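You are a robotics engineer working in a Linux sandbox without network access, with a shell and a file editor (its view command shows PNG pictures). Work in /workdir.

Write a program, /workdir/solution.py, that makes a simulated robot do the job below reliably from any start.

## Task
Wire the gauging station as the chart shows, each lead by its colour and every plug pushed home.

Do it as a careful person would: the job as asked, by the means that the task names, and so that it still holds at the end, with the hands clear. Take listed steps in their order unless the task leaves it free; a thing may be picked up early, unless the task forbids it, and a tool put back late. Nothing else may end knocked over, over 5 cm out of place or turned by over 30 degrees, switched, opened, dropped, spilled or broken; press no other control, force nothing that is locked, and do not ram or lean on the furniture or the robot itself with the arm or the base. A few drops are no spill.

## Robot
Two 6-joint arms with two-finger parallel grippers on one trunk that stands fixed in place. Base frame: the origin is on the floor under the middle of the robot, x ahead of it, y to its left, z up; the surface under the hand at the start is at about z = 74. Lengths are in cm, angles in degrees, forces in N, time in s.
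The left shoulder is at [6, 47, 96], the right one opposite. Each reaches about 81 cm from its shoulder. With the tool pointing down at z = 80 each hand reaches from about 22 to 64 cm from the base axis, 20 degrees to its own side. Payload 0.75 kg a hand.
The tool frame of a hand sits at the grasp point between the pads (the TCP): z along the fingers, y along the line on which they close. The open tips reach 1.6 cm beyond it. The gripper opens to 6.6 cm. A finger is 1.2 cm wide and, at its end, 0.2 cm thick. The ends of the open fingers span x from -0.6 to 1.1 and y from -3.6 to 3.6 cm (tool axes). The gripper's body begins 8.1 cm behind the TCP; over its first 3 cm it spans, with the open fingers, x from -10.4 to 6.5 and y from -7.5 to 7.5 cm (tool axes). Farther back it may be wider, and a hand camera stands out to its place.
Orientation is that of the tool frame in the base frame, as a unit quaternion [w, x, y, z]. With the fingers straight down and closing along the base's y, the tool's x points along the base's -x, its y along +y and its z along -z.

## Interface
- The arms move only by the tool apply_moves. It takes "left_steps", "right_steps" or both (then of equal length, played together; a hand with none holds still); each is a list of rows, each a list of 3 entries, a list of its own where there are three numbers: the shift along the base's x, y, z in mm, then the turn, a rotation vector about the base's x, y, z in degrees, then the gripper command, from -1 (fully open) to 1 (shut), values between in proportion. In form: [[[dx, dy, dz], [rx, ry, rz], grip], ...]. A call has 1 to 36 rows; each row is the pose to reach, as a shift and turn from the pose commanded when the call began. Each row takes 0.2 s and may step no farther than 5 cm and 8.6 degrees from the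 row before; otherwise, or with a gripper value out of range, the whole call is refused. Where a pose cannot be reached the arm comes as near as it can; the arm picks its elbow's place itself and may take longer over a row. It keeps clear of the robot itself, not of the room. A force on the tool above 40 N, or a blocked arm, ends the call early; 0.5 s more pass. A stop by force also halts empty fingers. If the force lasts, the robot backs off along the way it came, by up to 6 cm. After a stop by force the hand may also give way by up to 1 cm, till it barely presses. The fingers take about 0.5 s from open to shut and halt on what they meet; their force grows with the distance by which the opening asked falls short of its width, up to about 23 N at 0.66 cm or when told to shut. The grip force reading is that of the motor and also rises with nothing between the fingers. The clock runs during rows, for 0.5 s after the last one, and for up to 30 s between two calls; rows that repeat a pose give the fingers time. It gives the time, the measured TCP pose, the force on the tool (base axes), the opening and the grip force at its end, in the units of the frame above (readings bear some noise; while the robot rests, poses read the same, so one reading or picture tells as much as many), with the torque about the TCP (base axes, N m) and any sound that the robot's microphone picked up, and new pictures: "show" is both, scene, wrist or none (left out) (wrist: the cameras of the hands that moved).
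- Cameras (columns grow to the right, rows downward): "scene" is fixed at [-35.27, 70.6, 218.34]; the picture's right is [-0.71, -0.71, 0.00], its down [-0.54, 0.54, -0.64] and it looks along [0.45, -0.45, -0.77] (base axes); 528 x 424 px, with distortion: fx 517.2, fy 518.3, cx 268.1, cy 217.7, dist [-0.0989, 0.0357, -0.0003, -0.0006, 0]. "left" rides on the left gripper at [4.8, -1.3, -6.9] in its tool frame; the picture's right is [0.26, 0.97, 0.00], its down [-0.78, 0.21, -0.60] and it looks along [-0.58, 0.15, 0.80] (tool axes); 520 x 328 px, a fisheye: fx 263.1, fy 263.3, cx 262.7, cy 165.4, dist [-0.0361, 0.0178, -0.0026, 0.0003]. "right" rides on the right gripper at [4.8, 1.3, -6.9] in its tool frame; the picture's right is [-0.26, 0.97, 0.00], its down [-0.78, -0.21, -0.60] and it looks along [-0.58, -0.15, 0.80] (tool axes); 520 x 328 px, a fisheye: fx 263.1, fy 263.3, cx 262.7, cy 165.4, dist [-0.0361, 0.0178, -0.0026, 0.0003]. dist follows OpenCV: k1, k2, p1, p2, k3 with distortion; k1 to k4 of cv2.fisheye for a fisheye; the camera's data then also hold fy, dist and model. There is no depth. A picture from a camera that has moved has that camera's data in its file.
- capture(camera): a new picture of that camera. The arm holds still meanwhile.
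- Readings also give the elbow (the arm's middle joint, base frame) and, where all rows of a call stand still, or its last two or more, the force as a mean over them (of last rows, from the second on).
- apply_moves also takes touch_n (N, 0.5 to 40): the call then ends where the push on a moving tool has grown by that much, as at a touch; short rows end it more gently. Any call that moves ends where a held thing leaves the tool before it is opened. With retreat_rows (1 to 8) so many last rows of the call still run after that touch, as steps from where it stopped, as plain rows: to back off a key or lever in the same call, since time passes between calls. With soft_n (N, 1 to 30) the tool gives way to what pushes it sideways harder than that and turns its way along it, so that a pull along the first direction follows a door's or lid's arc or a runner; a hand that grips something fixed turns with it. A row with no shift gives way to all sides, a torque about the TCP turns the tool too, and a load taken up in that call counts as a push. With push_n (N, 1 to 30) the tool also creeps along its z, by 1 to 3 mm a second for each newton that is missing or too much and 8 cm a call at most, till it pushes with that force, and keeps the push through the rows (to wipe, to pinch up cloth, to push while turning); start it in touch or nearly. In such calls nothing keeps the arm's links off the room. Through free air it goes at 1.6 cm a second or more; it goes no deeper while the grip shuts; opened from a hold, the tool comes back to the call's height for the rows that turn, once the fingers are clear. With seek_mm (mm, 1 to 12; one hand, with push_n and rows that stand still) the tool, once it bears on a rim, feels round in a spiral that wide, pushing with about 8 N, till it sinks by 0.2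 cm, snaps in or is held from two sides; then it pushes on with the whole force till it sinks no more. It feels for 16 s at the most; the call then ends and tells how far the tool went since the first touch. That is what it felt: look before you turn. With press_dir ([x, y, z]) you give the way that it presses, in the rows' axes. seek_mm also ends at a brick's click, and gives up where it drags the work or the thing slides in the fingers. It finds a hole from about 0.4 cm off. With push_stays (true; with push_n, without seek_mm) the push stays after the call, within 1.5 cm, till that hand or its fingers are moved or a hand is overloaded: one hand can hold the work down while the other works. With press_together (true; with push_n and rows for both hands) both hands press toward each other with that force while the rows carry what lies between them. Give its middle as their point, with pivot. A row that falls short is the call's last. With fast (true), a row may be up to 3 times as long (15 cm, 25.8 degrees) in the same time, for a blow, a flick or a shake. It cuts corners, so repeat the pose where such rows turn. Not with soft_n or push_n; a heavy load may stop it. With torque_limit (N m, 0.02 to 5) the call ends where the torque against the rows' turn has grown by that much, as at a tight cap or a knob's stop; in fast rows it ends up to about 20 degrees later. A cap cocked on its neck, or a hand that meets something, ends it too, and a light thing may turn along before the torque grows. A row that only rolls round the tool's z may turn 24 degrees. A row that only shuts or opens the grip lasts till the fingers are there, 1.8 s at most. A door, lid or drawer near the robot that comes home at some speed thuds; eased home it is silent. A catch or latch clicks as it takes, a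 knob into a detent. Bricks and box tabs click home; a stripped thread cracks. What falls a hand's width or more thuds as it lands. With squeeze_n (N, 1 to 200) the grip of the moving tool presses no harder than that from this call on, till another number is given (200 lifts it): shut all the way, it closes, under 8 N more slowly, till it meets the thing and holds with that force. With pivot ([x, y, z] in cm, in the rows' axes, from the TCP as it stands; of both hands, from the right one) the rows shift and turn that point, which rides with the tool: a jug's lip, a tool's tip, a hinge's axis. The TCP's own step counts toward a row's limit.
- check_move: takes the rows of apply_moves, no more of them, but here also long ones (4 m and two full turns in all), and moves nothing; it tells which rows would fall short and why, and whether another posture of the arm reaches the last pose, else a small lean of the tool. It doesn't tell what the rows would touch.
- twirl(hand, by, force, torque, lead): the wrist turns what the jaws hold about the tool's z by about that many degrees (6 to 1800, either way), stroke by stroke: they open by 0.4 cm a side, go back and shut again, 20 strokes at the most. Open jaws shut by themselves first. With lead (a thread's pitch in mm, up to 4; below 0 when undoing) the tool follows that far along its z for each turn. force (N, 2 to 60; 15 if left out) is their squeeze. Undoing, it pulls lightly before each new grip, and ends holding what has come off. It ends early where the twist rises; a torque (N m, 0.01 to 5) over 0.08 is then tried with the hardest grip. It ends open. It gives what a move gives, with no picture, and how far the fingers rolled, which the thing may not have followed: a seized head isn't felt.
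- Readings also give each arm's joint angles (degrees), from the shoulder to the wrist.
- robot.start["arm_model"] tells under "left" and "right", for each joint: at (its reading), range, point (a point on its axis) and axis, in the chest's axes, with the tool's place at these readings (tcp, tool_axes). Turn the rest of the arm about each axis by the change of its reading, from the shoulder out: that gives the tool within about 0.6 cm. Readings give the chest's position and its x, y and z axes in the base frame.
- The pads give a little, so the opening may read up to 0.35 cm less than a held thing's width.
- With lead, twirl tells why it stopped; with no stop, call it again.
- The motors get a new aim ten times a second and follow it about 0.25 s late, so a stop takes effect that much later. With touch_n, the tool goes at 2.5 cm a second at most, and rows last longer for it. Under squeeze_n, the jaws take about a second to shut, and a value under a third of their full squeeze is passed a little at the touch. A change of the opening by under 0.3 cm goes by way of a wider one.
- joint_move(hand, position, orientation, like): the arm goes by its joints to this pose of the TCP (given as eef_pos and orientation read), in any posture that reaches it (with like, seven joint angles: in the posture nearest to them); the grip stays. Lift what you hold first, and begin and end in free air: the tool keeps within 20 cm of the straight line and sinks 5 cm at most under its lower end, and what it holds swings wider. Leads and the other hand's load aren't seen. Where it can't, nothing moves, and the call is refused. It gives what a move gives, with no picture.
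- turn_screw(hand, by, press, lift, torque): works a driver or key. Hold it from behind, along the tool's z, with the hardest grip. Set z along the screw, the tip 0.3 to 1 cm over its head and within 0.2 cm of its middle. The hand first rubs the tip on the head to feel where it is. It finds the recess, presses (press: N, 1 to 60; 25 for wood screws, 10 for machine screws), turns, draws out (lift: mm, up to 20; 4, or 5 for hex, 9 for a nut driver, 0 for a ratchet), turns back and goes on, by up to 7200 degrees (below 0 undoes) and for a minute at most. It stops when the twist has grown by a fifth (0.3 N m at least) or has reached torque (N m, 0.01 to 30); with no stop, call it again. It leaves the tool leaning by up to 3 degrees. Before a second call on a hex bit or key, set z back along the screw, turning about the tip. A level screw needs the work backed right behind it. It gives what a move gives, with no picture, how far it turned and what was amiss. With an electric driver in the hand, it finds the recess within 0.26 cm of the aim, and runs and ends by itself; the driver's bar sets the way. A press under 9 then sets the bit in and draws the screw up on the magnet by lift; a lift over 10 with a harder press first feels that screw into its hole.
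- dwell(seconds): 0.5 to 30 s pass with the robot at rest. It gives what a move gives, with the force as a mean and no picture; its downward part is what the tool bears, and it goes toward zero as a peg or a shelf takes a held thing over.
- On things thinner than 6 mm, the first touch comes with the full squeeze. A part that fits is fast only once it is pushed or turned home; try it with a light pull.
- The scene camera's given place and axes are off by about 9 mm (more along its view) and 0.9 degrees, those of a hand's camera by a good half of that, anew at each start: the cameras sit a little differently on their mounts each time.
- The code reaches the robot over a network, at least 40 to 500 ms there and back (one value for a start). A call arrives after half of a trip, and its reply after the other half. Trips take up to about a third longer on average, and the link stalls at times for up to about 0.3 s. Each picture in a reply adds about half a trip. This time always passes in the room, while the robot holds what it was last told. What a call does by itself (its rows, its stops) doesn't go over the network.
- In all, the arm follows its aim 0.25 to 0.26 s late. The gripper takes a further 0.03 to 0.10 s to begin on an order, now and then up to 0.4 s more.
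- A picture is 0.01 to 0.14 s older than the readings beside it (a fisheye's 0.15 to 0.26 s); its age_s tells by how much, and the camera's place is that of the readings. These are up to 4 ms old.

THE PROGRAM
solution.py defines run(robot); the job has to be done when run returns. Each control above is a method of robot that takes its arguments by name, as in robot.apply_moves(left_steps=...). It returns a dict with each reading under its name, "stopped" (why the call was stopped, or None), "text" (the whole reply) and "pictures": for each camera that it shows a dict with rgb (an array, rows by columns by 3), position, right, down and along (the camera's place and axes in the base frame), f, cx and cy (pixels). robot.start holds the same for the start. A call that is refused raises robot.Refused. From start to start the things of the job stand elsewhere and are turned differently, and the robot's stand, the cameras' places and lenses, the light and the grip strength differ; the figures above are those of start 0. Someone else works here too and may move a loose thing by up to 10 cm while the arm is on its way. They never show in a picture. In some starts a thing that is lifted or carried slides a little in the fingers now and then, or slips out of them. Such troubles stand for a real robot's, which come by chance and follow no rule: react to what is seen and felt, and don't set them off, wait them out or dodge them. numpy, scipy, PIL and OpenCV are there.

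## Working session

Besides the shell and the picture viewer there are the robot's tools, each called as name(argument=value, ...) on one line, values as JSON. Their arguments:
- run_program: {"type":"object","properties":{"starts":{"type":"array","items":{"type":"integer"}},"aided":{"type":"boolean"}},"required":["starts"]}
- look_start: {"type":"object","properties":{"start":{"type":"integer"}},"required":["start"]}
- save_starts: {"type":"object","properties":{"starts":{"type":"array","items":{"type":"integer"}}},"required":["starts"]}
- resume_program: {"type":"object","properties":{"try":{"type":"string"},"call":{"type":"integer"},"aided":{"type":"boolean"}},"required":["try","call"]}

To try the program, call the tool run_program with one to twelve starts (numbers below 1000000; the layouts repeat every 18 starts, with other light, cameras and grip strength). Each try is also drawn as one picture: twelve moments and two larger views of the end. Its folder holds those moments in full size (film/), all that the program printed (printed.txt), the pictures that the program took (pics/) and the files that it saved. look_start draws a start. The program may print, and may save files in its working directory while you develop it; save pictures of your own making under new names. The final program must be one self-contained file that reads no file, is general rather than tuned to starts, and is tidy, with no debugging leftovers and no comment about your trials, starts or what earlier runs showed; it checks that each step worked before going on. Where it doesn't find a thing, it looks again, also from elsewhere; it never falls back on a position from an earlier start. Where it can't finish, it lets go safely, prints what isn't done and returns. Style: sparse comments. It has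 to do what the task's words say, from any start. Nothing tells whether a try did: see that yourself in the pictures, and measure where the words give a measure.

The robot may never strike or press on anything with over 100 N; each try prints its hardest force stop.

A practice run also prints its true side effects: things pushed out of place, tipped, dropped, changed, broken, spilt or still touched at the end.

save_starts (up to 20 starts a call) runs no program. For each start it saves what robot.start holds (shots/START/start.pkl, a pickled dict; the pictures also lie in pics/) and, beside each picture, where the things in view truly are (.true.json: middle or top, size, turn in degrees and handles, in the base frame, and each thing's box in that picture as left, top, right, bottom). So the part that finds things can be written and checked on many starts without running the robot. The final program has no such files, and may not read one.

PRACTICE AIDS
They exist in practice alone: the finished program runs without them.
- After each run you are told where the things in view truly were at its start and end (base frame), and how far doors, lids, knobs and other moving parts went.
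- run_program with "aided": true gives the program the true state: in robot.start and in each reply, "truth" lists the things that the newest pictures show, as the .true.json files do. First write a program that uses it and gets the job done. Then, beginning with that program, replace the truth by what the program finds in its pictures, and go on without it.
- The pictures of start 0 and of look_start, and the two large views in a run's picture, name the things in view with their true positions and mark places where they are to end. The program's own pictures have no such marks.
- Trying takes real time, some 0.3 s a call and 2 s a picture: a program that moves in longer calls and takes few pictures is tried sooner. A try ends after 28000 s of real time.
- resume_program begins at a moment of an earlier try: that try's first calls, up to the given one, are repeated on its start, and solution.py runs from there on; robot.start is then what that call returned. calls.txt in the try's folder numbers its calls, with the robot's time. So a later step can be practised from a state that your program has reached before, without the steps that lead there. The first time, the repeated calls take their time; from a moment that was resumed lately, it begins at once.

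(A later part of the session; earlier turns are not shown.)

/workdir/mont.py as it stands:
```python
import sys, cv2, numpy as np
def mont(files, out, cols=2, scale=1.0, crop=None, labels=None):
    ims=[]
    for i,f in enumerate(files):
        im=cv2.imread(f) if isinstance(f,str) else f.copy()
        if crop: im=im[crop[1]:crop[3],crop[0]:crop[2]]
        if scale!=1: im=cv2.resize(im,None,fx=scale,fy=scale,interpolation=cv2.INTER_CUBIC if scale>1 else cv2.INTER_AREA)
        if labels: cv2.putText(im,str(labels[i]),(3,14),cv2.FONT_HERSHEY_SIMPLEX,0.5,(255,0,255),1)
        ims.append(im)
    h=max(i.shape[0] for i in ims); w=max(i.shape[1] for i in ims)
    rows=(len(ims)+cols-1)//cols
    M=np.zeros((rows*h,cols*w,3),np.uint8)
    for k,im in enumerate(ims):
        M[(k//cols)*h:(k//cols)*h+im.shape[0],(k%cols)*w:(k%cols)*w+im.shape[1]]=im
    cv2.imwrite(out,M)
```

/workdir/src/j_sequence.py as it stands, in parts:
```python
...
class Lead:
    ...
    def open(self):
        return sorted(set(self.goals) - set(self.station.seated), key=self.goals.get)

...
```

run_program(starts=[180001,360002,540006,720015,900017,18016,36013,54007], aided=true)

```text
start 180001: the program ran to its end; ended at 643 s after 336 calls; force stops 0; side effects: none; picture: runs/026_start180001/film.png
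truly, at the start (base frame, cm): red lead middle [47.6, -5.8, 74.3]; red plug middle [48.6, 16.6, 74.7], turned -84.0 degrees; red plug middle [46.7, -28.3, 74.7], turned 89.0 degrees; yellow lead middle [43.6, 8.0, 74.3]; yellow plug middle [41.6, 30.4, 74.7], turned -94.0 degrees; yellow plug middle [44.6, -14.5, 74.7], turned 88.0 degrees; blue lead middle [36.0, -5.4, 74.5]; blue plug middle [31.5, 10.4, 74.7], turned -9.0 degrees; blue plug middle [39.9, -21.5, 74.8], turned -80.0 degrees; green lead middle [36.8, -16.1, 74.3]; green plug middle [36.4, 0.2, 74.7], turned 115.0 degrees; green plug middle [35.7, -32.5, 74.7], turned 68.0 degrees; white lead middle [42.5, -18.7, 74.3]; white plug middle [47.1, 1.3, 74.7], turned -145.0 degrees; white plug middle [38.2, -38.7, 74.7], turned 67.0 degrees
truly, at the end (base frame, cm): red lead middle [41.3, 12.9, 75.8]; red plug middle [50.1, 28.5, 78.0], turned -91.0 degrees; red plug middle [50.0, -1.5, 78.0], turned 87.0 degrees; yellow lead middle [41.0, 7.4, 75.9]; yellow plug middle [50.1, 22.5, 78.0], turned -91.0 degrees; yellow plug middle [50.1, -7.0, 78.0], turned -92.0 degrees; blue lead middle [41.6, 9.7, 76.5]; blue plug middle [50.1, 16.5, 78.0], turned -102.0 degrees; blue plug middle [50.1, 3.8, 78.0], turned 95.0 degrees; green lead middle [42.2, -21.3, 76.6]; green plug middle [50.1, -12.4, 78.0], turned -65.0 degrees; green plug middle [50.1, -29.5, 78.0], turned 90.0 degrees; white lead middle [41.1, -30.4, 76.4]; white plug middle [50.1, -17.8, 78.0], turned 92.0 degrees; white plug middle [50.1, -42.5, 78.0], turned 90.0 degrees

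start 360002: the program ran to its end; ended at 612 s after 338 calls; force stops 0; side effects: none; picture: runs/026_start360002/film.png
truly, at the start (base frame, cm): red lead middle [41.2, -6.0, 74.3]; red plug middle [39.3, 16.4, 74.7], turned 138.0 degrees; red plug middle [43.1, -28.4, 74.8], turned -85.0 degrees; yellow lead middle [48.0, 1.1, 74.3]; yellow plug middle [48.8, 23.5, 74.7], turned -145.0 degrees; yellow plug middle [47.1, -21.4, 74.7], turned 49.0 degrees; blue lead middle [31.0, 8.9, 74.3]; blue plug middle [30.4, 25.4, 74.7], turned 104.0 degrees; blue plug middle [31.5, -7.6, 74.7], turned -70.0 degrees; green lead middle [36.0, -26.0, 74.3]; green plug middle [35.2, -9.6, 74.7], turned 107.0 degrees; green plug middle [36.8, -42.5, 74.7], turned -58.0 degrees; white lead middle [43.7, -18.1, 74.3]; white plug middle [47.0, 2.1, 74.7], turned -138.0 degrees; white plug middle [40.3, -38.3, 74.7], turned 80.0 degrees
truly, at the end (base frame, cm): red lead middle [41.2, 13.2, 75.9]; red plug middle [50.1, 28.5, 78.0], turned -90.0 degrees; red plug middle [50.0, -1.5, 78.0], turned 89.0 degrees; yellow lead middle [41.1, 7.5, 75.7]; yellow plug middle [50.1, 22.5, 78.0], turned -88.0 degrees; yellow plug middle [50.1, -7.0, 78.0], turned -105.0 degrees; blue lead middle [41.5, 9.8, 76.7]; blue plug middle [50.1, 16.5, 78.0], turned -96.0 degrees; blue plug middle [50.1, 3.8, 78.0], turned 90.0 degrees; green lead middle [42.2, -21.2, 76.5]; green plug middle [50.1, -12.4, 78.0], turned -152.0 degrees; green plug middle [50.1, -29.5, 78.0], turned 92.0 degrees; white lead middle [41.1, -30.3, 76.3]; white plug middle [50.1, -17.8, 78.0], turned 110.0 degrees; white plug middle [50.1, -42.5, 78.0], turned 90.0 degrees

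start 540006: the program ran to its end; ended at 748 s after 387 calls; force stops 0; side effects: none; picture: runs/026_start540006/film.png
truly, at the start (base frame, cm): red lead middle [32.8, -8.8, 74.3]; red plug middle [37.9, 12.9, 74.7], turned 27.0 degrees; red plug middle [28.4, -30.6, 74.7], turned -31.0 degrees; yellow lead middle [42.7, 7.4, 74.3]; yellow plug middle [39.7, 29.6, 74.7], turned 133.0 degrees; yellow plug middle [45.9, -14.9, 74.7], turned -61.0 degrees; blue lead middle [33.4, -3.9, 74.5]; blue plug middle [33.6, 12.5, 74.7], turned -71.0 degrees; blue plug middle [35.8, -20.2, 74.7], turned -66.0 degrees; green lead middle [39.4, -24.1, 74.3]; green plug middle [35.7, -8.0, 74.7], turned -123.0 degrees; green plug middle [44.5, -39.7, 74.7], turned 101.0 degrees; white lead middle [40.7, -6.3, 74.3]; white plug middle [43.9, 13.9, 74.7], turned -122.0 degrees; white plug middle [38.4, -26.7, 74.7], turned 20.0 degrees
truly, at the end (base frame, cm): red lead middle [41.2, 13.6, 75.9]; red plug middle [50.1, 28.5, 78.0], turned -92.0 degrees; red plug middle [50.1, -1.6, 78.0], turned 89.0 degrees; yellow lead middle [40.9, 7.7, 75.8]; yellow plug middle [50.1, 22.5, 78.0], turned -95.0 degrees; yellow plug middle [50.1, -7.0, 78.0], turned -101.0 degrees; blue lead middle [41.7, 9.7, 76.1]; blue plug middle [50.1, 16.5, 78.0], turned -98.0 degrees; blue plug middle [50.1, 3.8, 78.0], turned 93.0 degrees; green lead middle [42.3, -21.4, 76.4]; green plug middle [50.1, -12.4, 78.0], turned 140.0 degrees; green plug middle [50.1, -29.5, 78.0], turned 90.0 degrees; white lead middle [41.0, -30.0, 76.2]; white plug middle [50.1, -17.8, 78.0], turned 152.0 degrees; white plug middle [50.1, -42.5, 78.0], turned 90.0 degrees

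start 720015: the program ran to its end; ended at 761 s after 335 calls; force stops 0; side effects: none; picture: runs/026_start720015/film.png
truly, at the start (base frame, cm): red lead middle [40.0, -1.6, 74.3]; red plug middle [42.3, 20.6, 74.7], turned 65.0 degrees; red plug middle [37.0, -23.8, 74.7], turned -77.0 degrees; yellow lead middle [42.0, -5.7, 74.4]; yellow plug middle [35.4, 15.7, 74.8], turned 109.0 degrees; yellow plug middle [46.7, -27.6, 74.7], turned -40.0 degrees; blue lead middle [38.0, 10.2, 74.4]; blue plug middle [36.9, 26.6, 74.7], turned 6.0 degrees; blue plug middle [40.0, -6.1, 75.0], turned 6.0 degrees; green lead middle [34.8, -17.6, 74.3]; green plug middle [33.8, -1.1, 74.7], turned 112.0 degrees; green plug middle [35.8, -34.0, 74.7], turned -54.0 degrees; white lead middle [44.7, -12.5, 74.4]; white plug middle [48.4, 7.5, 74.7], turned 48.0 degrees; white plug middle [41.1, -32.5, 74.7], turned -124.0 degrees
truly, at the end (base frame, cm): red lead middle [41.1, 13.2, 76.1]; red plug middle [50.1, 28.5, 78.0], turned -92.0 degrees; red plug middle [50.1, -1.6, 78.0], turned 88.0 degrees; yellow lead middle [41.2, 8.2, 75.8]; yellow plug middle [50.1, 22.5, 78.0], turned -90.0 degrees; yellow plug middle [50.1, -7.0, 78.0], turned -92.0 degrees; blue lead middle [41.7, 9.5, 76.1]; blue plug middle [50.1, 16.5, 78.0], turned -96.0 degrees; blue plug middle [50.1, 3.8, 78.0], turned 95.0 degrees; green lead middle [42.1, -21.3, 76.8]; green plug middle [50.1, -12.4, 78.0], turned 101.0 degrees; green plug middle [50.1, -29.5, 78.0], turned 90.0 degrees; white lead middle [41.5, -30.8, 75.9]; white plug middle [50.1, -17.8, 78.0], turned 91.0 degrees; white plug middle [50.1, -42.5, 78.0], turned 90.0 degrees

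start 900017: the program ran to its end; ended at 780 s after 340 calls; force stops 1, the hardest at 40 N; side effects: none; picture: runs/026_start900017/film.png
truly, at the start (base frame, cm): red lead middle [33.8, 8.0, 74.3]; red plug middle [33.0, 30.4, 74.7], turned -93.0 degrees; red plug middle [38.4, -13.8, 74.7], turned 110.0 degrees; yellow lead middle [41.1, 0.4, 74.4]; yellow plug middle [40.8, 22.9, 74.7], turned 177.0 degrees; yellow plug middle [41.4, -22.0, 74.8], turned -88.0 degrees; blue lead middle [24.8, 0.7, 74.3]; blue plug middle [24.1, 17.2, 74.7], turned 105.0 degrees; blue plug middle [25.5, -15.7, 74.7], turned -69.0 degrees; green lead middle [30.3, -7.0, 74.3]; green plug middle [29.3, 9.5, 74.7], turned 123.0 degrees; green plug middle [32.1, -23.3, 74.7], turned -71.0 degrees; white lead middle [40.2, -19.4, 74.3]; white plug middle [43.1, 0.8, 74.7], turned -167.0 degrees; white plug middle [37.3, -39.7, 74.7], turned 76.0 degrees
truly, at the end (base frame, cm): red lead middle [36.2, 13.2, 76.0]; red plug middle [45.1, 28.5, 78.0], turned -81.0 degrees; red plug middle [45.1, -1.6, 78.0], turned -94.0 degrees; yellow lead middle [36.1, 7.5, 75.7]; yellow plug middle [45.1, 22.5, 78.0], turned -93.0 degrees; yellow plug middle [45.0, -7.0, 77.9], turned -159.0 degrees; blue lead middle [36.5, 9.7, 76.6]; blue plug middle [45.1, 16.5, 78.0], turned -93.0 degrees; blue plug middle [45.1, 3.8, 78.0], turned 95.0 degrees; green lead middle [37.2, -21.3, 76.5]; green plug middle [45.1, -12.4, 78.0], turned 99.0 degrees; green plug middle [45.1, -29.5, 78.0], turned 91.0 degrees; white lead middle [36.1, -30.5, 76.3]; white plug middle [45.1, -17.8, 78.0], turned 99.0 degrees; white plug middle [45.1, -42.5, 78.0], turned 90.0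 degrees

start 18016: the program ran to its end; ended at 633 s after 342 calls; force stops 0; side effects: none; picture: runs/026_start18016/film.png
truly, at the start (base frame, cm): red lead middle [48.9, -8.2, 74.3]; red plug middle [48.8, 14.3, 74.7], turned -86.0 degrees; red plug middle [48.6, -30.7, 74.7], turned 75.0 degrees; yellow lead middle [46.6, 8.4, 74.3]; yellow plug middle [46.1, 30.9, 74.7], turned -111.0 degrees; yellow plug middle [46.9, -14.0, 74.7], turned 89.0 degrees; blue lead middle [31.5, 8.5, 74.3]; blue plug middle [32.3, 24.9, 74.7], turned 100.0 degrees; blue plug middle [30.8, -8.0, 74.7], turned -74.0 degrees; green lead middle [34.4, -16.3, 74.3]; green plug middle [34.0, 0.1, 74.7], turned 106.0 degrees; green plug middle [34.8, -32.8, 74.7], turned -59.0 degrees; white lead middle [38.8, -3.2, 74.3]; white plug middle [34.4, 16.9, 74.7], turned -154.0 degrees; white plug middle [43.0, -23.2, 74.7], turned 56.0 degrees; wiring chart middle [74.4, -6.3, 92.3], turned -96.0 degrees
truly, at the end (base frame, cm): red lead middle [41.2, 13.4, 75.7]; red plug middle [50.1, 28.5, 78.0], turned -96.0 degrees; red plug middle [50.0, -1.5, 78.0], turned 89.0 degrees; yellow lead middle [41.1, 7.5, 75.9]; yellow plug middle [50.1, 22.5, 78.0], turned -89.0 degrees; yellow plug middle [50.1, -7.0, 78.0], turned -91.0 degrees; blue lead middle [41.5, 9.8, 76.7]; blue plug middle [50.1, 16.5, 78.0], turned -90.0 degrees; blue plug middle [50.1, 3.9, 78.0], turned 86.0 degrees; green lead middle [42.2, -21.4, 76.8]; green plug middle [50.1, -12.4, 78.0], turned -102.0 degrees; green plug middle [50.1, -29.5, 78.0], turned 91.0 degrees; white lead middle [41.3, -30.5, 75.9]; white plug middle [50.1, -17.8, 78.0], turned 90.0 degrees; white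 plug middle [50.1, -42.5, 78.0], turned 89.0 degrees

start 36013: the program ran to its end; ended at 649 s after 333 calls; force stops 0; side effects: none; picture: runs/026_start36013/film.png
truly, at the start (base frame, cm): red lead middle [43.3, 8.5, 74.3]; red plug middle [44.0, 31.0, 74.7], turned -83.0 degrees; red plug middle [42.7, -13.9, 74.7], turned 97.0 degrees; yellow lead middle [52.2, 4.7, 74.3]; yellow plug middle [51.4, 27.2, 74.7], turned -102.0 degrees; yellow plug middle [53.7, -17.7, 74.7], turned 86.0 degrees; blue lead middle [33.8, -4.2, 74.3]; blue plug middle [33.8, 12.3, 74.7], turned 103.0 degrees; blue plug middle [33.8, -20.6, 74.7], turned -72.0 degrees; green lead middle [49.5, -18.2, 74.4]; green plug middle [43.8, -2.9, 74.8], turned 118.0 degrees; green plug middle [52.2, -34.4, 74.7], turned 142.0 degrees; white lead middle [46.1, -12.5, 74.3]; white plug middle [46.1, 8.0, 74.7], turned -110.0 degrees; white plug middle [46.0, -33.0, 74.7], turned -38.0 degrees
truly, at the end (base frame, cm): red lead middle [46.2, 13.4, 75.9]; red plug middle [55.1, 28.5, 78.0], turned -85.0 degrees; red plug middle [55.0, -1.5, 78.0], turned 89.0 degrees; yellow lead middle [46.1, 7.4, 75.8]; yellow plug middle [55.1, 22.5, 78.0], turned -105.0 degrees; yellow plug middle [55.1, -7.0, 78.0], turned -92.0 degrees; blue lead middle [46.5, 9.7, 76.7]; blue plug middle [55.1, 16.5, 78.0], turned -88.0 degrees; blue plug middle [55.1, 3.8, 78.0], turned 92.0 degrees; green lead middle [47.3, -21.3, 76.4]; green plug middle [55.1, -12.4, 78.0], turned -91.0 degrees; green plug middle [55.1, -29.5, 78.0], turned 88.0 degrees; white lead middle [46.2, -30.2, 76.0]; white plug middle [55.1, -17.8, 78.0], turned 90.0 degrees; white plug middle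 [55.1, -42.5, 78.0], turned 90.0 degrees

start 54007: the program ran to its end; ended at 756 s after 381 calls; force stops 0; side effects: none; picture: runs/026_start54007/film.png
truly, at the start (base frame, cm): red lead middle [35.8, -2.6, 74.3]; red plug middle [33.4, 19.7, 74.7], turned -84.0 degrees; red plug middle [38.5, -24.9, 74.7], turned -68.0 degrees; yellow lead middle [45.4, -13.2, 74.3]; yellow plug middle [45.6, 9.3, 74.7], turned -144.0 degrees; yellow plug middle [45.2, -35.6, 74.7], turned 49.0 degrees; blue lead middle [32.9, -3.3, 74.3]; blue plug middle [35.6, 13.0, 74.7], turned 87.0 degrees; blue plug middle [30.6, -19.6, 74.7], turned 79.0 degrees; green lead middle [36.2, -18.1, 74.5]; green plug middle [36.4, -1.7, 75.0], turned -1.0 degrees; green plug middle [37.9, -34.5, 74.7], turned 21.0 degrees; white lead middle [42.5, -19.8, 74.3]; white plug middle [43.4, 0.6, 74.7], turned -170.0 degrees; white plug middle [41.5, -40.3, 74.7], turned 40.0 degrees
truly, at the end (base frame, cm): red lead middle [42.5, 4.0, 76.0]; red plug middle [50.1, 18.5, 78.0], turned -94.0 degrees; red plug middle [50.1, -11.6, 78.0], turned 102.0 degrees; yellow lead middle [41.2, -2.2, 75.6]; yellow plug middle [50.1, 12.5, 78.0], turned -92.0 degrees; yellow plug middle [50.1, -17.0, 78.0], turned 108.0 degrees; blue lead middle [43.3, -2.2, 76.5]; blue plug middle [50.1, 6.5, 78.0], turned 91.0 degrees; blue plug middle [50.1, -6.2, 78.0], turned -89.0 degrees; green lead middle [42.2, -31.5, 76.6]; green plug middle [50.1, -22.4, 78.0], turned 90.0 degrees; green plug middle [50.1, -39.5, 78.0], turned 90.0 degrees; white lead middle [41.3, -40.3, 75.8]; white plug middle [50.1, -27.8, 78.0], turned 91.0 degrees; white plug middle [50.1, -52.5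, 78.0], turned -89.0 degrees
```

```bash
cd /workdir && cat > dev/dg.sh <<'EOF'
#!/bin/bash
python3 dev/ev.py -q "$@" | sed 's/ take w1\.[34][0-9]\b//' | sed -E 's/ ok(0\.9|1\.0|1\.1)\[[0-9.]+,(8[789]|9[012])\]//' | grep -E '^==|\) [lr][0-9]+/[-0-9/]+.*[ ^]|PRESS|TUG'
EOF
chmod +x dev/dg.sh; dev/dg.sh runs/026_start*; cat runs/026_start*/printed.txt | tail
```

```text
== runs/026_start180001 336 calls t 643.40 cpu 27.58 steps 10
18 rA (3,23,84) l24/-21 h(0.3,-0.4,-2)
== runs/026_start18016 342 calls t 632.70 cpu 26.88 steps 11
18 rA (3,21,86) l20/-21^
187 gKEY (19,0,93) r28/7 LANDFAIL
== runs/026_start360002 338 calls t 612.30 cpu 27.11 steps 10
66 y3 (4,-14,-91) r24/28 h(0.3,-0.5,-2)
91 yB (4,23,60) l24/-7 o1
141 gKEY (19,-24,-73) r28/0 o1
== runs/026_start36013 333 calls t 648.70 cpu 27.13 steps 10
18 gKEY (12,4,118) r28/-7 x(-0.3,3.5)
138 wPRI (12,-3,48) r24/14 h(-0.3,0.4,10)
== runs/026_start540006 387 calls t 747.70 cpu 35.66 steps 13
18 wDAT (12,-20,-79) r24/0 HELDFAIL HELDFAIL NOSEAT ASIDE DOWN
38 wPRI (9,-8,69) r20/0 h(0.6,0.0,-0)
85 gKEY (16,-1,102) r28/0 x(0.4,3.4)
110 gKEY (12,-23,-30) r28/0 x(-3.4,-1.8)
180 rA (14,20,81) l24/-7 HELDFAIL SNARED  ASIDE DOWN
196 rA (15,21,58) l28/0 HELDFAIL HELDFAIL NOSEAT ASIDE DOWN
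== runs/026_start54007 381 calls t 756.20 cpu 32.51 steps 15
46 y3 (8,-1,-72) r24/7 h(0.6,0.6,-1)
94 wPRI (11,-9,69) r28/7 LANDFAIL
194 gKEY (19,-3,64) r28/14 LANDFAIL
202 gKEY (19,-3,66) r28/14 LANDFAIL
210 gKEY (19,-4,71) r28/14 LANDFAIL
218 TUG green(19,-4) tugged [20. -9.] [14. -8.] r 5 0 w 0.22
== runs/026_start720015 335 calls t 761.20 cpu 27.61 steps 10
92 b1 (12,3,-83) l28/0 h(0.3,0.6,3)
== runs/026_start900017 340 calls t 779.90 cpu 27.40 steps 11
41 y3 (4,-1,-58) r28/21 take w1.53 h(0.5,-0.5,-1) ok1.0[45.0,93]
183 wPRI (13,-13,36) r28/-21 ! LANDFAIL x(-0.3,3.6)
192 wPRI (13,-13,36) r28/-21 x(-0.2,3.6)
259 PRESS y:True,w1.41[45.0,94]
```

```bash
cd /workdir && awk '$1>=183 && $1<=200' runs/026_start900017/events.txt | cut -c1-170; echo; awk '$1>=194 && $1<=240' runs/026_start54007/events.txt | cut -c1-170; cat dev/show2.py
```

```text
183  overview 0 b2.6 w2.2 w2.6 b2.5 b2.3
183 STEP white PRINT [ 12.64 -13.05  74.57] 36 m2.6 right 28 -21 0 try 0 detour [0. 0.]
185  hover [-0.01  0.28  0.1 ] 2 0.89 2.42
188 STOP stopped in row 4 (right hand): the force on the tool passed its limit at 40 N (the readings are from after the
188  land FAILED [-0.76 -0.41  0.06] cross [-0.35  3.65]
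192  overview 0 b2.6 w1.9 b2.6 w2.5 b2.2
192 STEP white PRINT [ 12.68 -12.98  74.55] 36 m2.5 right 28 -21 0 try 1 detour [0. 0.]
194  hover [0.07 0.18 0.13] 1 0.93 2.50
197  land ok [0.29 0.09 0.  ] cross [-0.25  3.61]
200  take ok w 1.41 tip 0.20

194  overview 0 b2.7 b2.6 g2.0 g2.3 b2.1
194 STEP green KEY [19.02 -3.43 74.64] 64 m2.3 right 28 14 0 try 0 detour [0. 0.]
196  hover [-0.09  0.4  -0.08] 11 0.75 2.22
198  land FAILED [ 0.39 -0.01  0.75] cross None
202  overview 0 b2.7 b2.6 g2.2 g2.3 b2.1
202 STEP green KEY [19.01 -3.48 74.65] 66 m2.3 right 28 14 0 try 1 detour [0. 0.]
204  hover [-0.03  0.42 -0.08] 10 0.76 2.19
206  land FAILED [ 0.36 -0.04  0.71] cross None
210  overview 0 g2.7 b2.7 b2.6 g2.7 b2.2
210 STEP green KEY [18.7  -4.21 74.5 ] 71 m2.7 right 28 14 0 try 2 detour [0. 0.]
212  hover [-0.25  1.08  0.11] 5 0.72 2.17
214  land FAILED [ 0.42 -0.13  0.74] cross None
218  overview 0 b2.7 b2.6 g2.5 g2.4 b2.2
218 TUG green [array([19., -4.])]
223  land ok [-0.    0.02 -0.04] cross None
225  tugged [20. -9.] [14. -8.] r 5 0 w 0.22
227  tugend True
230  overview 0 b2.7 b2.6 g2.6 g2.8 b2.3
230 STEP green KEY [13.62 -2.33 74.73] 66 m2.8 right 28 14 0 try 3 detour [0. 0.]
232  hover [ 0.1   0.18 -0.04] 3 0.78 2.37
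234  land ok [-0.05 -0.08  0.02] cross None
237  take ok w 1.42 tip 0.25
238  held ok [ 0.17 -0.02  0.07] [1. 0. 0.] 0.71
240  held ok [ 0.   -0.01 -0.03] [ 1. -0.  0.] 0.73
240  ring [ 0.2   0.01 -0.09] roll -6
import sys,os,pickle,cv2
sys.path.insert(0,'/workdir')
from mont import mont
ims=[];lab=[];cache={}
for a in sys.argv[1:]:
    d,cs=a.split(':')
    if d not in cache: cache={d:pickle.load(open('/workdir/runs/'+d+'/log.pkl','rb'))}
    S,L=cache[d]
    for c in map(int,cs.split(',')):
        while L[c-1][0]!='capture': c+=1
        ims.append(list(L[c-1][2]['pictures'].values())[0]['rgb'][::-1,::-1,::-1].copy()); lab.append(d[4:].replace('start','s')+':'+str(c))
mont(ims,'/workdir/v/a.png',int(os.environ.get('C',3)),float(os.environ.get('S',1)),labels=lab)
```

```bash
cd /workdir && cat src/j_plan.py src/j_sequence.py
```

```text
# Choosing a grip. Slack is 0 while planning and 1 once a plan is under way.

PAD = np.array([0.3, 0.0, 1.2])
HOME = -1.0
CARRY_HEIGHT, TRAVEL_HEIGHT = BENCH + 7.3, BENCH + 16.5
OPENING = 2.7


@functools.lru_cache(None)
def hand_points(width):
    """Points over the gripper and the wrist, in the tool's frame."""
    blade = np.concatenate([np.linspace(BLADE[a], BLADE[b], 7) for a, b in ((1, 6), (0, 7), (0, 3), (5, 6), (6, 7))])
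    rail = grid(np.linspace(-3, 3, 5), np.linspace(-7.6, 7.6, 13), (-7.2, -8.7, -10.2))
    bracket = grid(np.linspace(-11.2, -4, 6), np.linspace(-2.6, 2.6, 4), (-9.3, -13.5))
    camera = grid((4.5, 6.8), np.linspace(-3.4, 3.4, 5), (-6.3, -8.5, -11))
    wrist = np.concatenate([circle(z, 4.5, 12)[:, ::-1] for z in (-12, -15, -18, -21, -24)])
    return np.concatenate([*both_fingers(np.r_[blade, KNUCKLE, FINGER_BASE], width), rail, bracket, camera, wrist])


def room_at(station, pos, frame, width):
    points = pos + hand_points(width) @ frame.T
    return station.clearance(points[station.distance(points) < 7]).min(initial=2.5)


def pose_cost(arm, station, poses, width, slack):
    """How awkward these tool poses are; infinite where one is out of reach or too near a box."""
    strain = max(arm.strain(*pose) for pose in poses)
    room = min(room_at(station, *pose, width) for pose in poses) if strain < 1 + 0.12 * slack else 0
    return 2 * strain ** 2 + 2 * max(1.3 - room, 0) ** 2 if room > 0.45 - 0.3 * slack else np.inf


class Grip:
    """A way to take a plug: the tool is turned from it by skew, leans back by pitch and sideways by roll."""

    def __init__(self, hand, pitch, roll, skew=0, shift=-0.3):
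        self.hand, self.pitch, self.roll, self.skew, self.shift = hand, pitch, roll, skew, shift
        self.askew = abs((skew + 90) % 180 - 90)
        self.opening, self.tip_height = OPENING + self.askew / 40, 0.35 - abs(roll) / 140

    def pose(self, plug, raised=0.0):
        yaw = heading(plug.axis) + self.skew
        frame = tool_frame(yaw, self.pitch, self.roll)
        up = -tool_frame(yaw, 0, self.roll)[:, 2]
        lowest = ((grid((-0.2, 0.78), (-0.9, 0.9), (1.6,)) - PAD) @ frame[2]).min()
        rise = (self.tip_height - BODY_HALF[2] - lowest) / up[2]
        return plug.pos + self.shift * plug.axis + (rise + raised) * up - frame @ PAD, frame

    def hover(self, plug):
        pos, frame = self.pose(plug, 2.0)
        return pos - 2.6 * frame[:, 2], frame

    def held(self, plug):
        """The plug as it should lie in the shut fingers, in the tool's frame."""
        pos, frame = self.pose(plug)
        lying = tool_frame(180 * (self.skew > 90), self.pitch).T
        return Plug(plug.colour, (plug.pos - pos) @ frame * [1, 0, 1], lying)

    def cost(self, arm, station, plug, slack=0):
        poses = [self.pose(plug), self.pose(plug, 2.0), self.hover(plug)]
        return (0.6 * (self.roll / 20) ** 2 + (self.askew / 25) ** 2 + self.shift ** 2
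                + pose_cost(arm, station, poses, self.opening, slack))


def holding(held, pos, frame):
    """The tool's pose that puts a held plug at this pose."""
    tool = frame @ held.frame.T
    return pos - tool @ held.pos, tool


def facing(held, socket_pose, roll, gap, aside=(0, 0)):
    """The tool's pose that leaves this gap between a held plug's pin and a socket."""
    pos, frame = socket_pose
    return holding(held, pos + frame @ np.r_[-PIN_TIP - gap, aside], frame @ turn(np.radians(roll) * X))


def best_insertion(arm, station, held, socket, slack=0):
    """The cost and the roll about the pin of the easiest way into a socket."""
    def cost(roll):
        poses = [facing(held, station.socket(socket), roll, gap) for gap in (HOME, 4)]
        if arm.strain(*facing(held, station.socket(socket), roll, HOME - 0.8)) > 1 + 0.12 * slack:
            return np.inf
        return 0.5 * (roll / 20) ** 2 + pose_cost(arm, station, poses, OPENING, slack)

    return min((cost(roll), roll) for roll in range(-24, 25, 6))


def short_turn(arm, first, second):
    """Whether the wrist can go from one pose to another by the smaller turn."""
    poses = [(first[0] + s * (second[0] - first[0]), turn(s * turn_of(second[1] @ first[1].T)) @ first[1])
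             for s in np.linspace(0, 1, 5)]
    return np.abs(np.diff([joints_for(arm.hand, *pose)[5] for pose in poses])).max() < np.pi


def cheapest(options):
    cost, choice = min(options, key=lambda option: option[0], default=(np.inf, None))
    return (cost, choice) if np.isfinite(cost) else (np.inf, None)


def direct_grip(arms, station, plug, socket):
    """The cost and the grip of the easiest way to bring a plug straight into a socket."""
    options = []
    for (hand, arm), pitch in itertools.product(arms.items(), (20, 24, 28, 32)):
        grips = [Grip(hand, pitch, roll) for roll in range(-28, 29, 7)]
        cost, grip = cheapest((grip.cost(arm, station, plug), grip) for grip in grips)
        if grip:
            held = grip.held(plug)
            more, roll = best_insertion(arm, station, held, socket)
            if short_turn(arm, grip.pose(plug), facing(held, station.socket(socket), roll, 4)):
                options.append((cost + more + 0.5 * ((pitch - 27) / 8) ** 2, grip))
    return cheapest(options)


def any_grip(arms, station, plug):
    """The easiest grip that lifts a plug at all."""
    for shift in (-0.3, -0.9):
        grips = [Grip(hand, pitch, roll, skew + behind, shift) for hand in arms for pitch in (12, 26, 40)
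                 for roll in range(-28, 29, 14) for skew in range(-40, 41, 20) for behind in (0, 180)]
        grip = cheapest((grip.cost(arms[grip.hand], station, plug), grip) for grip in grips)[1]
        if grip:
            return grip
    return None


def cord_grip(arms, station, spot, goal):
    """The cost and the grip of the easiest way to take a cord from one spot of the bench to another."""
    options = []
    for (hand, arm), pitch, roll, behind in itertools.product(arms.items(), (5, 20, 35), (-14, 0, 14), (0, 180)):
        grip = Grip(hand, pitch, roll, behind, 0)
        grip.opening, grip.tip_height = 2.0, grip.tip_height - 0.35
        if short_turn(arm, grip.pose(spot), grip.pose(goal)):
            options.append((grip.cost(arm, station, spot) + grip.cost(arm, station, goal), grip))
    return cheapest(options)


def resting_pose(arms, station, arm, held, socket, least_swing):
    """The tool's pose that lays a held plug down where it is easy to take again."""
    plug, goal = held.carried(*arm.pose), station.socket(socket)[0]
    ties = [seat.target[0] for seat in station.seated.values() if seat.held.colour == held.colour]
    spots = []
    for distance, aside, swing in grid((9, 12, 15, 18), (0, 4, 8), (0, -30, 30, -60, 60, -90, 90)):
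        y = plug.pos[1] + np.copysign(aside, goal[1] - plug.pos[1])
        spot = Plug(plug.colour, station.in_front(distance, y, LYING + 0.15, 0, 0)[0],
                    about_z(np.radians(heading(plug.axis) + swing)))
        pose = holding(held, spot.pos, spot.frame)
        stretch = sum(np.linalg.norm(spot.pos - tie) > max(np.linalg.norm(plug.pos - tie), np.linalg.norm(goal - tie) + 5)
                      for tie in ties)
        effort = ((swing / 50) ** 2 + (np.linalg.norm((spot.pos - plug.pos)[:2]) / 8) ** 2 + 3 * (spot.pos[0] < 31)
                  + 20 * (stretch + (abs(swing) < least_swing)) + 5 * (not short_turn(arm, arm.pose, pose)))
        spots.append((effort + pose_cost(arm, station, [pose], OPENING, 0), spot, pose))
    options = []
    for effort, spot, pose in sorted(spots, key=lambda entry: entry[0]):
        if effort >= cheapest(options)[0]:
            break
        options.append((effort + min(direct_grip(arms, station, spot, socket)[0], 8), pose))
    return cheapest(options)[1]
# Leads and their order. Places are on the station's bench axes; wired lists the leads that are finished.

SLACK = 14.0


def dragged(place, anchor, reach):
    """Where a plug ends up when its lead is drawn to an anchor."""
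    return anchor + unit(place - anchor) * min(np.linalg.norm(place - anchor), reach)


def crowds(other, plug):
    """Whether another plug lies where the fingers would come down."""
    points = (other.pos + np.outer((-1, 0, 1), other.axis) - plug.pos) @ plug.frame
    return bool((np.abs(points[:, :2]) < (1.8, 2.7)).all(axis=1).any())


class Lead:
    def __init__(self, colour, sockets, station):
        self.colour, self.station = colour, station
        self.goals = {socket: station.place(station.socket(socket)[0])[1] for socket in sockets}
        self.middle, self.half = np.mean(list(self.goals.values())), np.ptp(list(self.goals.values())) / 2
        self.tries, self.tugs, self.tugged = dict.fromkeys(sockets, 0), 0, []
        self.ends, self.neighbours = {}, {}

    @property
    def open(self):
        return sorted(set(self.goals) - set(self.station.seated), key=self.goals.get)

    def outward(self, socket):
        return np.sign(self.goals[socket] - self.middle)

    def assign(self, plugs):
        """Takes the likeliest plugs as the loose ends: the left one for the left socket."""
        ends = []
        for plug in sorted(plugs, key=lambda p: -p.merit):
            if plug.colour == self.colour and all(np.linalg.norm(plug.pos - p.pos) > 2 for p in ends):
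                ends.append(plug)
        ends, sockets = sorted(ends[:len(self.open)], key=lambda p: p.pos[1]), self.open
        if len(ends) == 1 and self.station.place(ends[0].shifted(15).pos)[1] > self.middle:
            sockets.reverse()
        self.ends = dict(zip(sockets, ends))
        self.neighbours = {socket: {p.colour for p in plugs if p.colour != self.colour and crowds(p, end)}
                           for socket, end in self.ends.items()}

    def cover(self, place):
        """How much this lead, once finished, is in the way of a plug that lies there."""
        angles, offset = np.linspace(0, np.pi, 30), place - [0, self.middle]
        loop = np.c_[3 + 11 * np.sin(angles), self.half * np.cos(angles)]
        return (1.5 * ramp(-np.linalg.norm(loop - offset, axis=1).min(), -5, -2)
                + 0.4 * (np.linalg.norm(offset / [14, self.half]) < 1)
                + 4 * ramp(-place[0], -8, -5.5) * ramp(-abs(abs(offset[1]) - self.half), -5, -3))

    def winding(self, place, socket, wired):
        """How likely it is that a plug carried from there to its socket hooks this lead round a finished one."""
        way = self.outward(socket)
        nearest = [way * lead.middle - lead.half for lead in wired]
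        return ramp(-place[0], -19, -14) * sum(ramp(way * place[1] - edge, -2, 1)
                                               for edge in nearest if edge > way * self.goals[socket])

    def trouble(self, place, socket, wired):
        carried_back = max(self.outward(socket) * (place[1] - self.goals[socket]), 0)
        return (2 * ramp(-place[0], -5.5, -2.5) + sum(lead.cover(place) for lead in wired)
                + 0.08 * carried_back + 8 * self.winding(place, socket, wired))

    def option(self, socket, wired):
        """The cost of going on with this end, and its detour past the socket that draws the other end clear."""
        place, goal = self.station.place(self.ends[socket].pos), self.goals[socket]
        cost = (self.trouble(place, socket, wired) + 0.7 * self.tries[socket]
                + 4 * len(self.neighbours[socket] - {lead.colour for lead in wired}))
        if len(self.open) == 1:
            return cost, np.zeros(2)
        other, way, length = next(s for s in self.open if s != socket), self.outward(socket), 2 * self.half + SLACK
        tail = self.station.place(self.ends[other].pos) if other in self.ends else place - [0, way * length]
        reach = max(length, np.linalg.norm(tail - place)) - 7

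        def later(detour):
            end = dragged(dragged(tail, detour + [12, goal], reach), np.array([8, goal]), reach)
            # A slack lead springs straight and shoves its free end toward the bench's edge.
            sprung = end[0] + 0.7 * (reach - np.linalg.norm(end - [8, goal]))
            return 0.02 * np.abs(detour).sum() + self.trouble(end, other, wired) + 8 * ramp(sprung - BENCH_DEPTH, -8, 0)

        return cheapest((cost + later(detour), detour) for detour in grid((0, 6, 12), way * np.arange(0, 13, 3)))

    def tug(self, spot, wired):
        """The cost of swinging an end onto the free bench by a spot of its cord, and where that spot is to go."""
        place, axes = self.station.place(spot.pos), self.station.bench_axes
        socket = min(self.open, key=lambda s: abs(self.goals[s] - place[1]))
        way = self.outward(socket)
        tie = np.array([4, self.middle - way * self.half])
        radius = np.linalg.norm(place - tie)
        gap = np.linalg.norm(self.ends[socket].pos - spot.pos) if socket in self.ends else 60 - radius
        cost = (0.25 * gap + self.trouble(place, socket, wired) - self.tries[socket]
                + sum(np.linalg.norm(spot.pos - pos) < 2 for pos in self.tugged))
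        shorter = radius - np.clip(way * (place[1] - self.goals[socket]) + 7, 0, 7)
        goal = tie + [10, way * np.sqrt(max(shorter ** 2 - 100, 0))]
        ahead = axes @ spot.axis * np.sign(axes @ spot.axis @ (place - tie))
        swing = np.clip(way * np.arctan2(ahead[0], way * ahead[1]), -1.2, 1.2)
        moved = Plug(self.colour, spot.pos + (goal - place) @ axes, about_z(-swing) @ spot.frame)
        return cost if gap > 4.5 and (radius > 12 or len(self.open) == 2) else np.inf, moved


def in_order(leads, wired):
    """A half-done lead first, then the order with the least trouble, nearer leads first; unseen ones last."""
    distance = {lead: min(lead.station.distance(plug.pos) for plug in lead.ends.values()) for lead in leads if lead.ends}

    @functools.lru_cache(None)
    def cost(lead, before):
        return (min(lead.option(socket, [*wired, *before])[0] for socket in lead.ends)
                + 0.25 * sum(distance[other] > distance[lead] for other in before))

    order = min(itertools.permutations(distance), key=lambda o: sum(cost(o[k], frozenset(o[:k])) for k in range(len(o))))
    return sorted([*order, *(lead for lead in leads if not lead.ends)], key=lambda lead: len(lead.open))
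```

```bash
cd /workdir && S=1 C=3 python3 dev/show2.py 026_start900017:185,194 026_start54007:196,212 026_start540006:26,190
```

```text
(no output)
```

View /workdir/v/a.png

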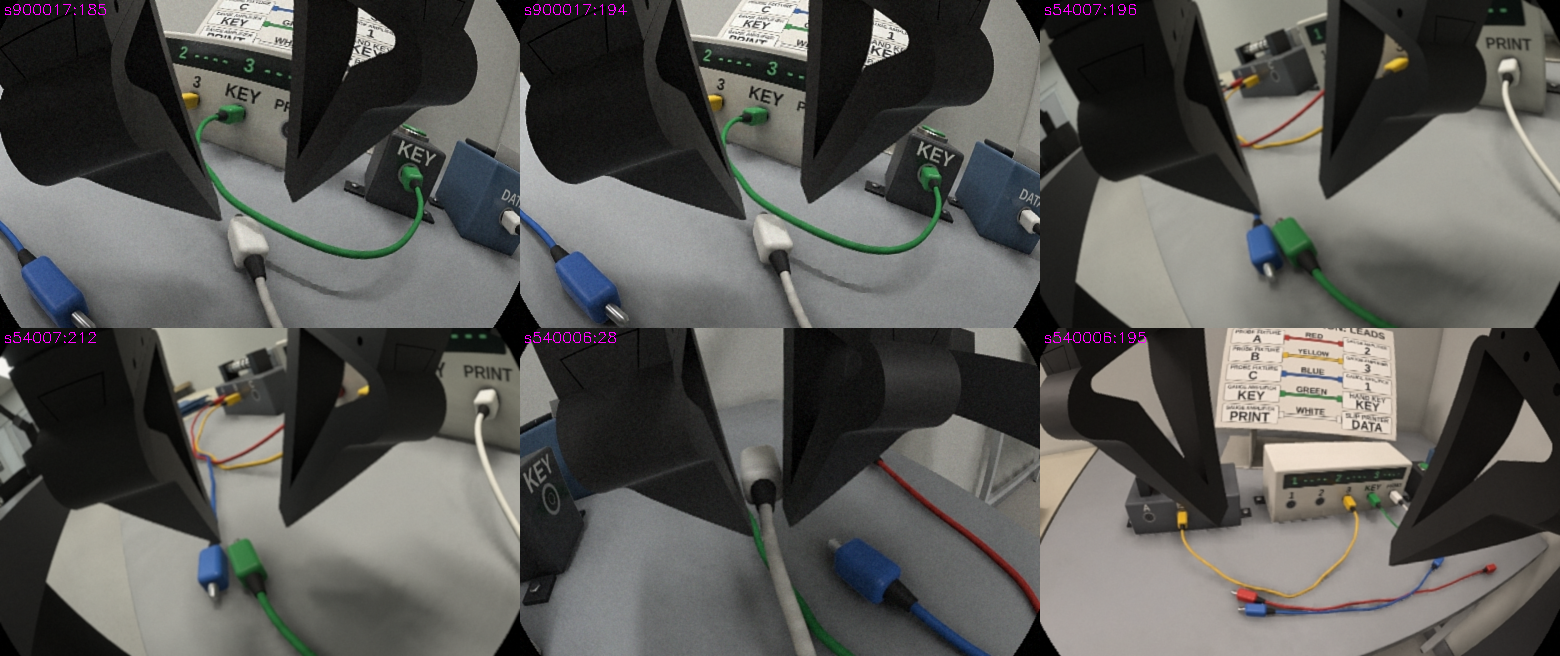

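```bash
cd /workdir && python3 - <<'EOF'
import pickle,numpy as np
np.set_printoptions(precision=2,suppress=True)
S,L=pickle.load(open('runs/026_start900017/log.pkl','rb'))
for c in list(range(184,190))+[195,196,197,198]:
    n,kw,r=L[c-1]
    if n=='apply_moves':
        print(c,len(kw['right_steps']),np.array(kw['right_steps'][-1][0]),r['right_eef_pos'],r['right_wrist_force'],r['right_joint angles'],r['stopped'])
print(L[187][2]['text'][:900])
EOF
awk '$1>=18 && $1<=38' runs/026_start540006/events.txt | cut -c1-170;awk '$1>=180 && $1<=225' runs/026_start540006/events.txt | cut -c1-170
```

```text
184 17 [  99.6    23.47 -211.81] [31.5, -21.53, 79.55] [0.4, 2.6, 4.2] [60.1, 18.2, 0.0, 132.8, -69.0, 30.4, 83.2] None
186 3 [  4.23   1.07 -14.68] [31.6, -21.52, 78.16] [-1.9, -0.8, 4.8] [60.2, 21.1, 0.0, 132.8, -74.8, 29.6, 88.5] None
187 5 [  6.44  -7.81 -20.03] [32.49, -22.07, 76.29] [-0.3, 2.2, 6.4] [58.2, 24.8, 0.0, 132.9, -83.9, 28.1, 96.9] None
188 4 [14.02 14.1   1.34] [32.6, -21.75, 76.29] [-2.0, 3.0, 3.8] [58.3, 25.1, 0.0, 131.9, -81.8, 28.3, 93.0] stopped in row 4 (right hand): the force on the tool passed its limit at 40 N (the readings are from after the stop); the commanded pose is now the measured one
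189 10 [-19.1    5.3  144.23] [30.65, -21.36, 90.03] [1.2, 1.8, -8.8] [60.7, -0.2, 0.0, 129.4, -42.2, 41.8, 48.3] None
195 3 [ 11.85   4.22 -14.19] [31.73, -21.33, 78.31] [-4.8, -5.7, 5.7] [60.0, 21.0, 0.0, 132.5, -74.4, 29.4, 88.2] None
196 5 [  2.98 -12.84 -22.06] [32.47, -22.05, 76.39] [0.9, 2.0, 4.4] [58.1, 24.6, 0.0, 133.0, -84.3, 27.9, 97.2] None
197 3 [12.81 10.89  0.99] [33.45, -21.46, 76.25] [-4.5, -7.3, 4.6] [57.3, 25.8, 0.0, 130.6, -82.1, 28.0, 93.6] None
198 4 [0. 0. 0.] [33.56, -21.36, 76.31] [-3.7, -5.8, 8.0] [57.3, 25.9, 0.0, 130.2, -81.4, 28.2, 92.8] None
t: 426.1
left_eef_pos: [28.86, 50.51, 100.03]
left_orientation: [0.06, 0.276, 0.959, -0.032]
left_wrist_force: [-1.5, -0.8, 0.1]
left_torque: [0.13, 0.04, 0.03]
left_width: 6.59
left_gripper_force: 0.0
left_joint angles: [-14.5, -26.1, 0.0, 127.1, 6.9, 75.0, -48.1]
left_elbow: [-1.6, 44.98, 125.61]
right_eef_pos: [32.6, -21.75, 76.29]
right_orientation: [0.266, -0.338, 0.897, -0.104]
right_wrist_force: [-2.0, 3.0, 3.8]
right_torque: [-0.16, 0.07, -0.15]
right_width: 2.7
right_gripper_force: 0.0
right_joint angles: [58.3, 25.1, 0.0, 131.9, -81.8, 28.3, 93.0]
right_elbow: [15.49, -31.59, 120.59]
right joints allow a turn about the tool's z of: [80.0, -100.0]
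chest position: [-0.01, -0.01, 96.01]
chest axes: [[1.0, 0.0001, 0.0002], [-0.0001, 1.0, 0.0], [-0.0002, 0.0, 1.0]]
stops so far: 1, the hardest at 40 N
stopped in row 4 (right hand): the force on the tool passed its limit at 40 N (the
 18  overview 0 r2.8 y2.7 b2.7 r2.3 w2.3 y2.3 g2.0 y2.7 g2.7 g2.7 b2.7 r2.7 b2.2 w2.1 r1.6 r1.5
 18 STEP white DATA [ 12.33 -19.66  74.59] -79 m2.1 right 24 0 0 try 0 detour [ 0. -9.]
 20  hover [-0.68 -0.12  0.06] -18 0.98 2.56
 22  hover [-0.01  0.02 -0.01] 0 0.99 2.62
 24  land ok [ 0.16  0.13 -0.1 ] cross None
 27  take ok w 1.39 tip 0.35
 28  held FAILED [0. 0. 0.] [0. 0. 0.] 0.00
 31  held FAILED [0. 0. 0.] [0. 0. 0.] 0.00
 31  ring NO SEAT
 31  ASIDE
 33  DOWN [ 41.28 -41.37  76.28]
 38  overview 0 r2.8 y2.8 b2.7 r2.2 g1.8 y2.8 b2.7 g2.7 g2.6 w2.5 r2.5 w2.4 b2.2 r1.7 r1.5
 38 STEP white PRINT [ 8.59 -7.81 74.63] 69 m2.4 right 20 0 0 try 0 detour [0. 0.]
180  overview 0 r2.8 b2.7 r2.3 r1.5 b2.7 r2.5 r2.4 b2.3
180 STEP red A [13.66 19.82 74.77] 81 m2.8 left 24 -7 0 try 0 detour [0. 0.]
182  hover [-0.06  0.62 -0.31] -4 0.53 1.96
185  land ok [ 0.39 -0.06  0.27] cross None
188  take ok w 1.39 tip 0.30
189  held FAILED [0. 0. 0.] [0. 0. 0.] 0.00
189  SNARED
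189  ASIDE
191  DOWN [35.53  9.33 76.34]
196  overview 0 b2.7 r2.7 r2.3 b1.7 r2.6 b2.6 r2.2 b1.8 r1.6
196 STEP red A [14.79 20.54 74.52] 58 m2.7 left 28 0 0 try 1 detour [0. 0.]
198  hover [-0.06  0.27  0.12] 2 0.85 2.42
201  land ok [ 0.48 -0.02  0.23] cross None
204  take ok w 1.41 tip 0.35
205  held FAILED [0. 0. 0.] [0. 0. 0.] 0.00
207  held FAILED [0. 0. 0.] [0. 0. 0.] 0.00
207  ring NO SEAT
207  ASIDE
209  DOWN [41.35 24.97 76.17]
214  overview 0 r2.7 b2.7 r2.6 b2.7 r2.6 b2.1
214 STEP blue C [17.73 20.31 74.6 ] 70 m2.7 left 28 0 0 try 0 detour [0. 3.]
216  hover [-0.12  0.25  0.07] 2 0.94 2.46
218  land ok [0.03 0.09 0.03] cross None
221  take ok w 1.39 tip 0.35
222  held ok [ 0.04  0.03 -0.04] [-0. -0. -0.] 0.67
224  held ok [-0.05 -0.01  0.05] [-1. -0.  0.] 0.82
224  ring [ 0.02  0.02 -0.09] roll 0
```

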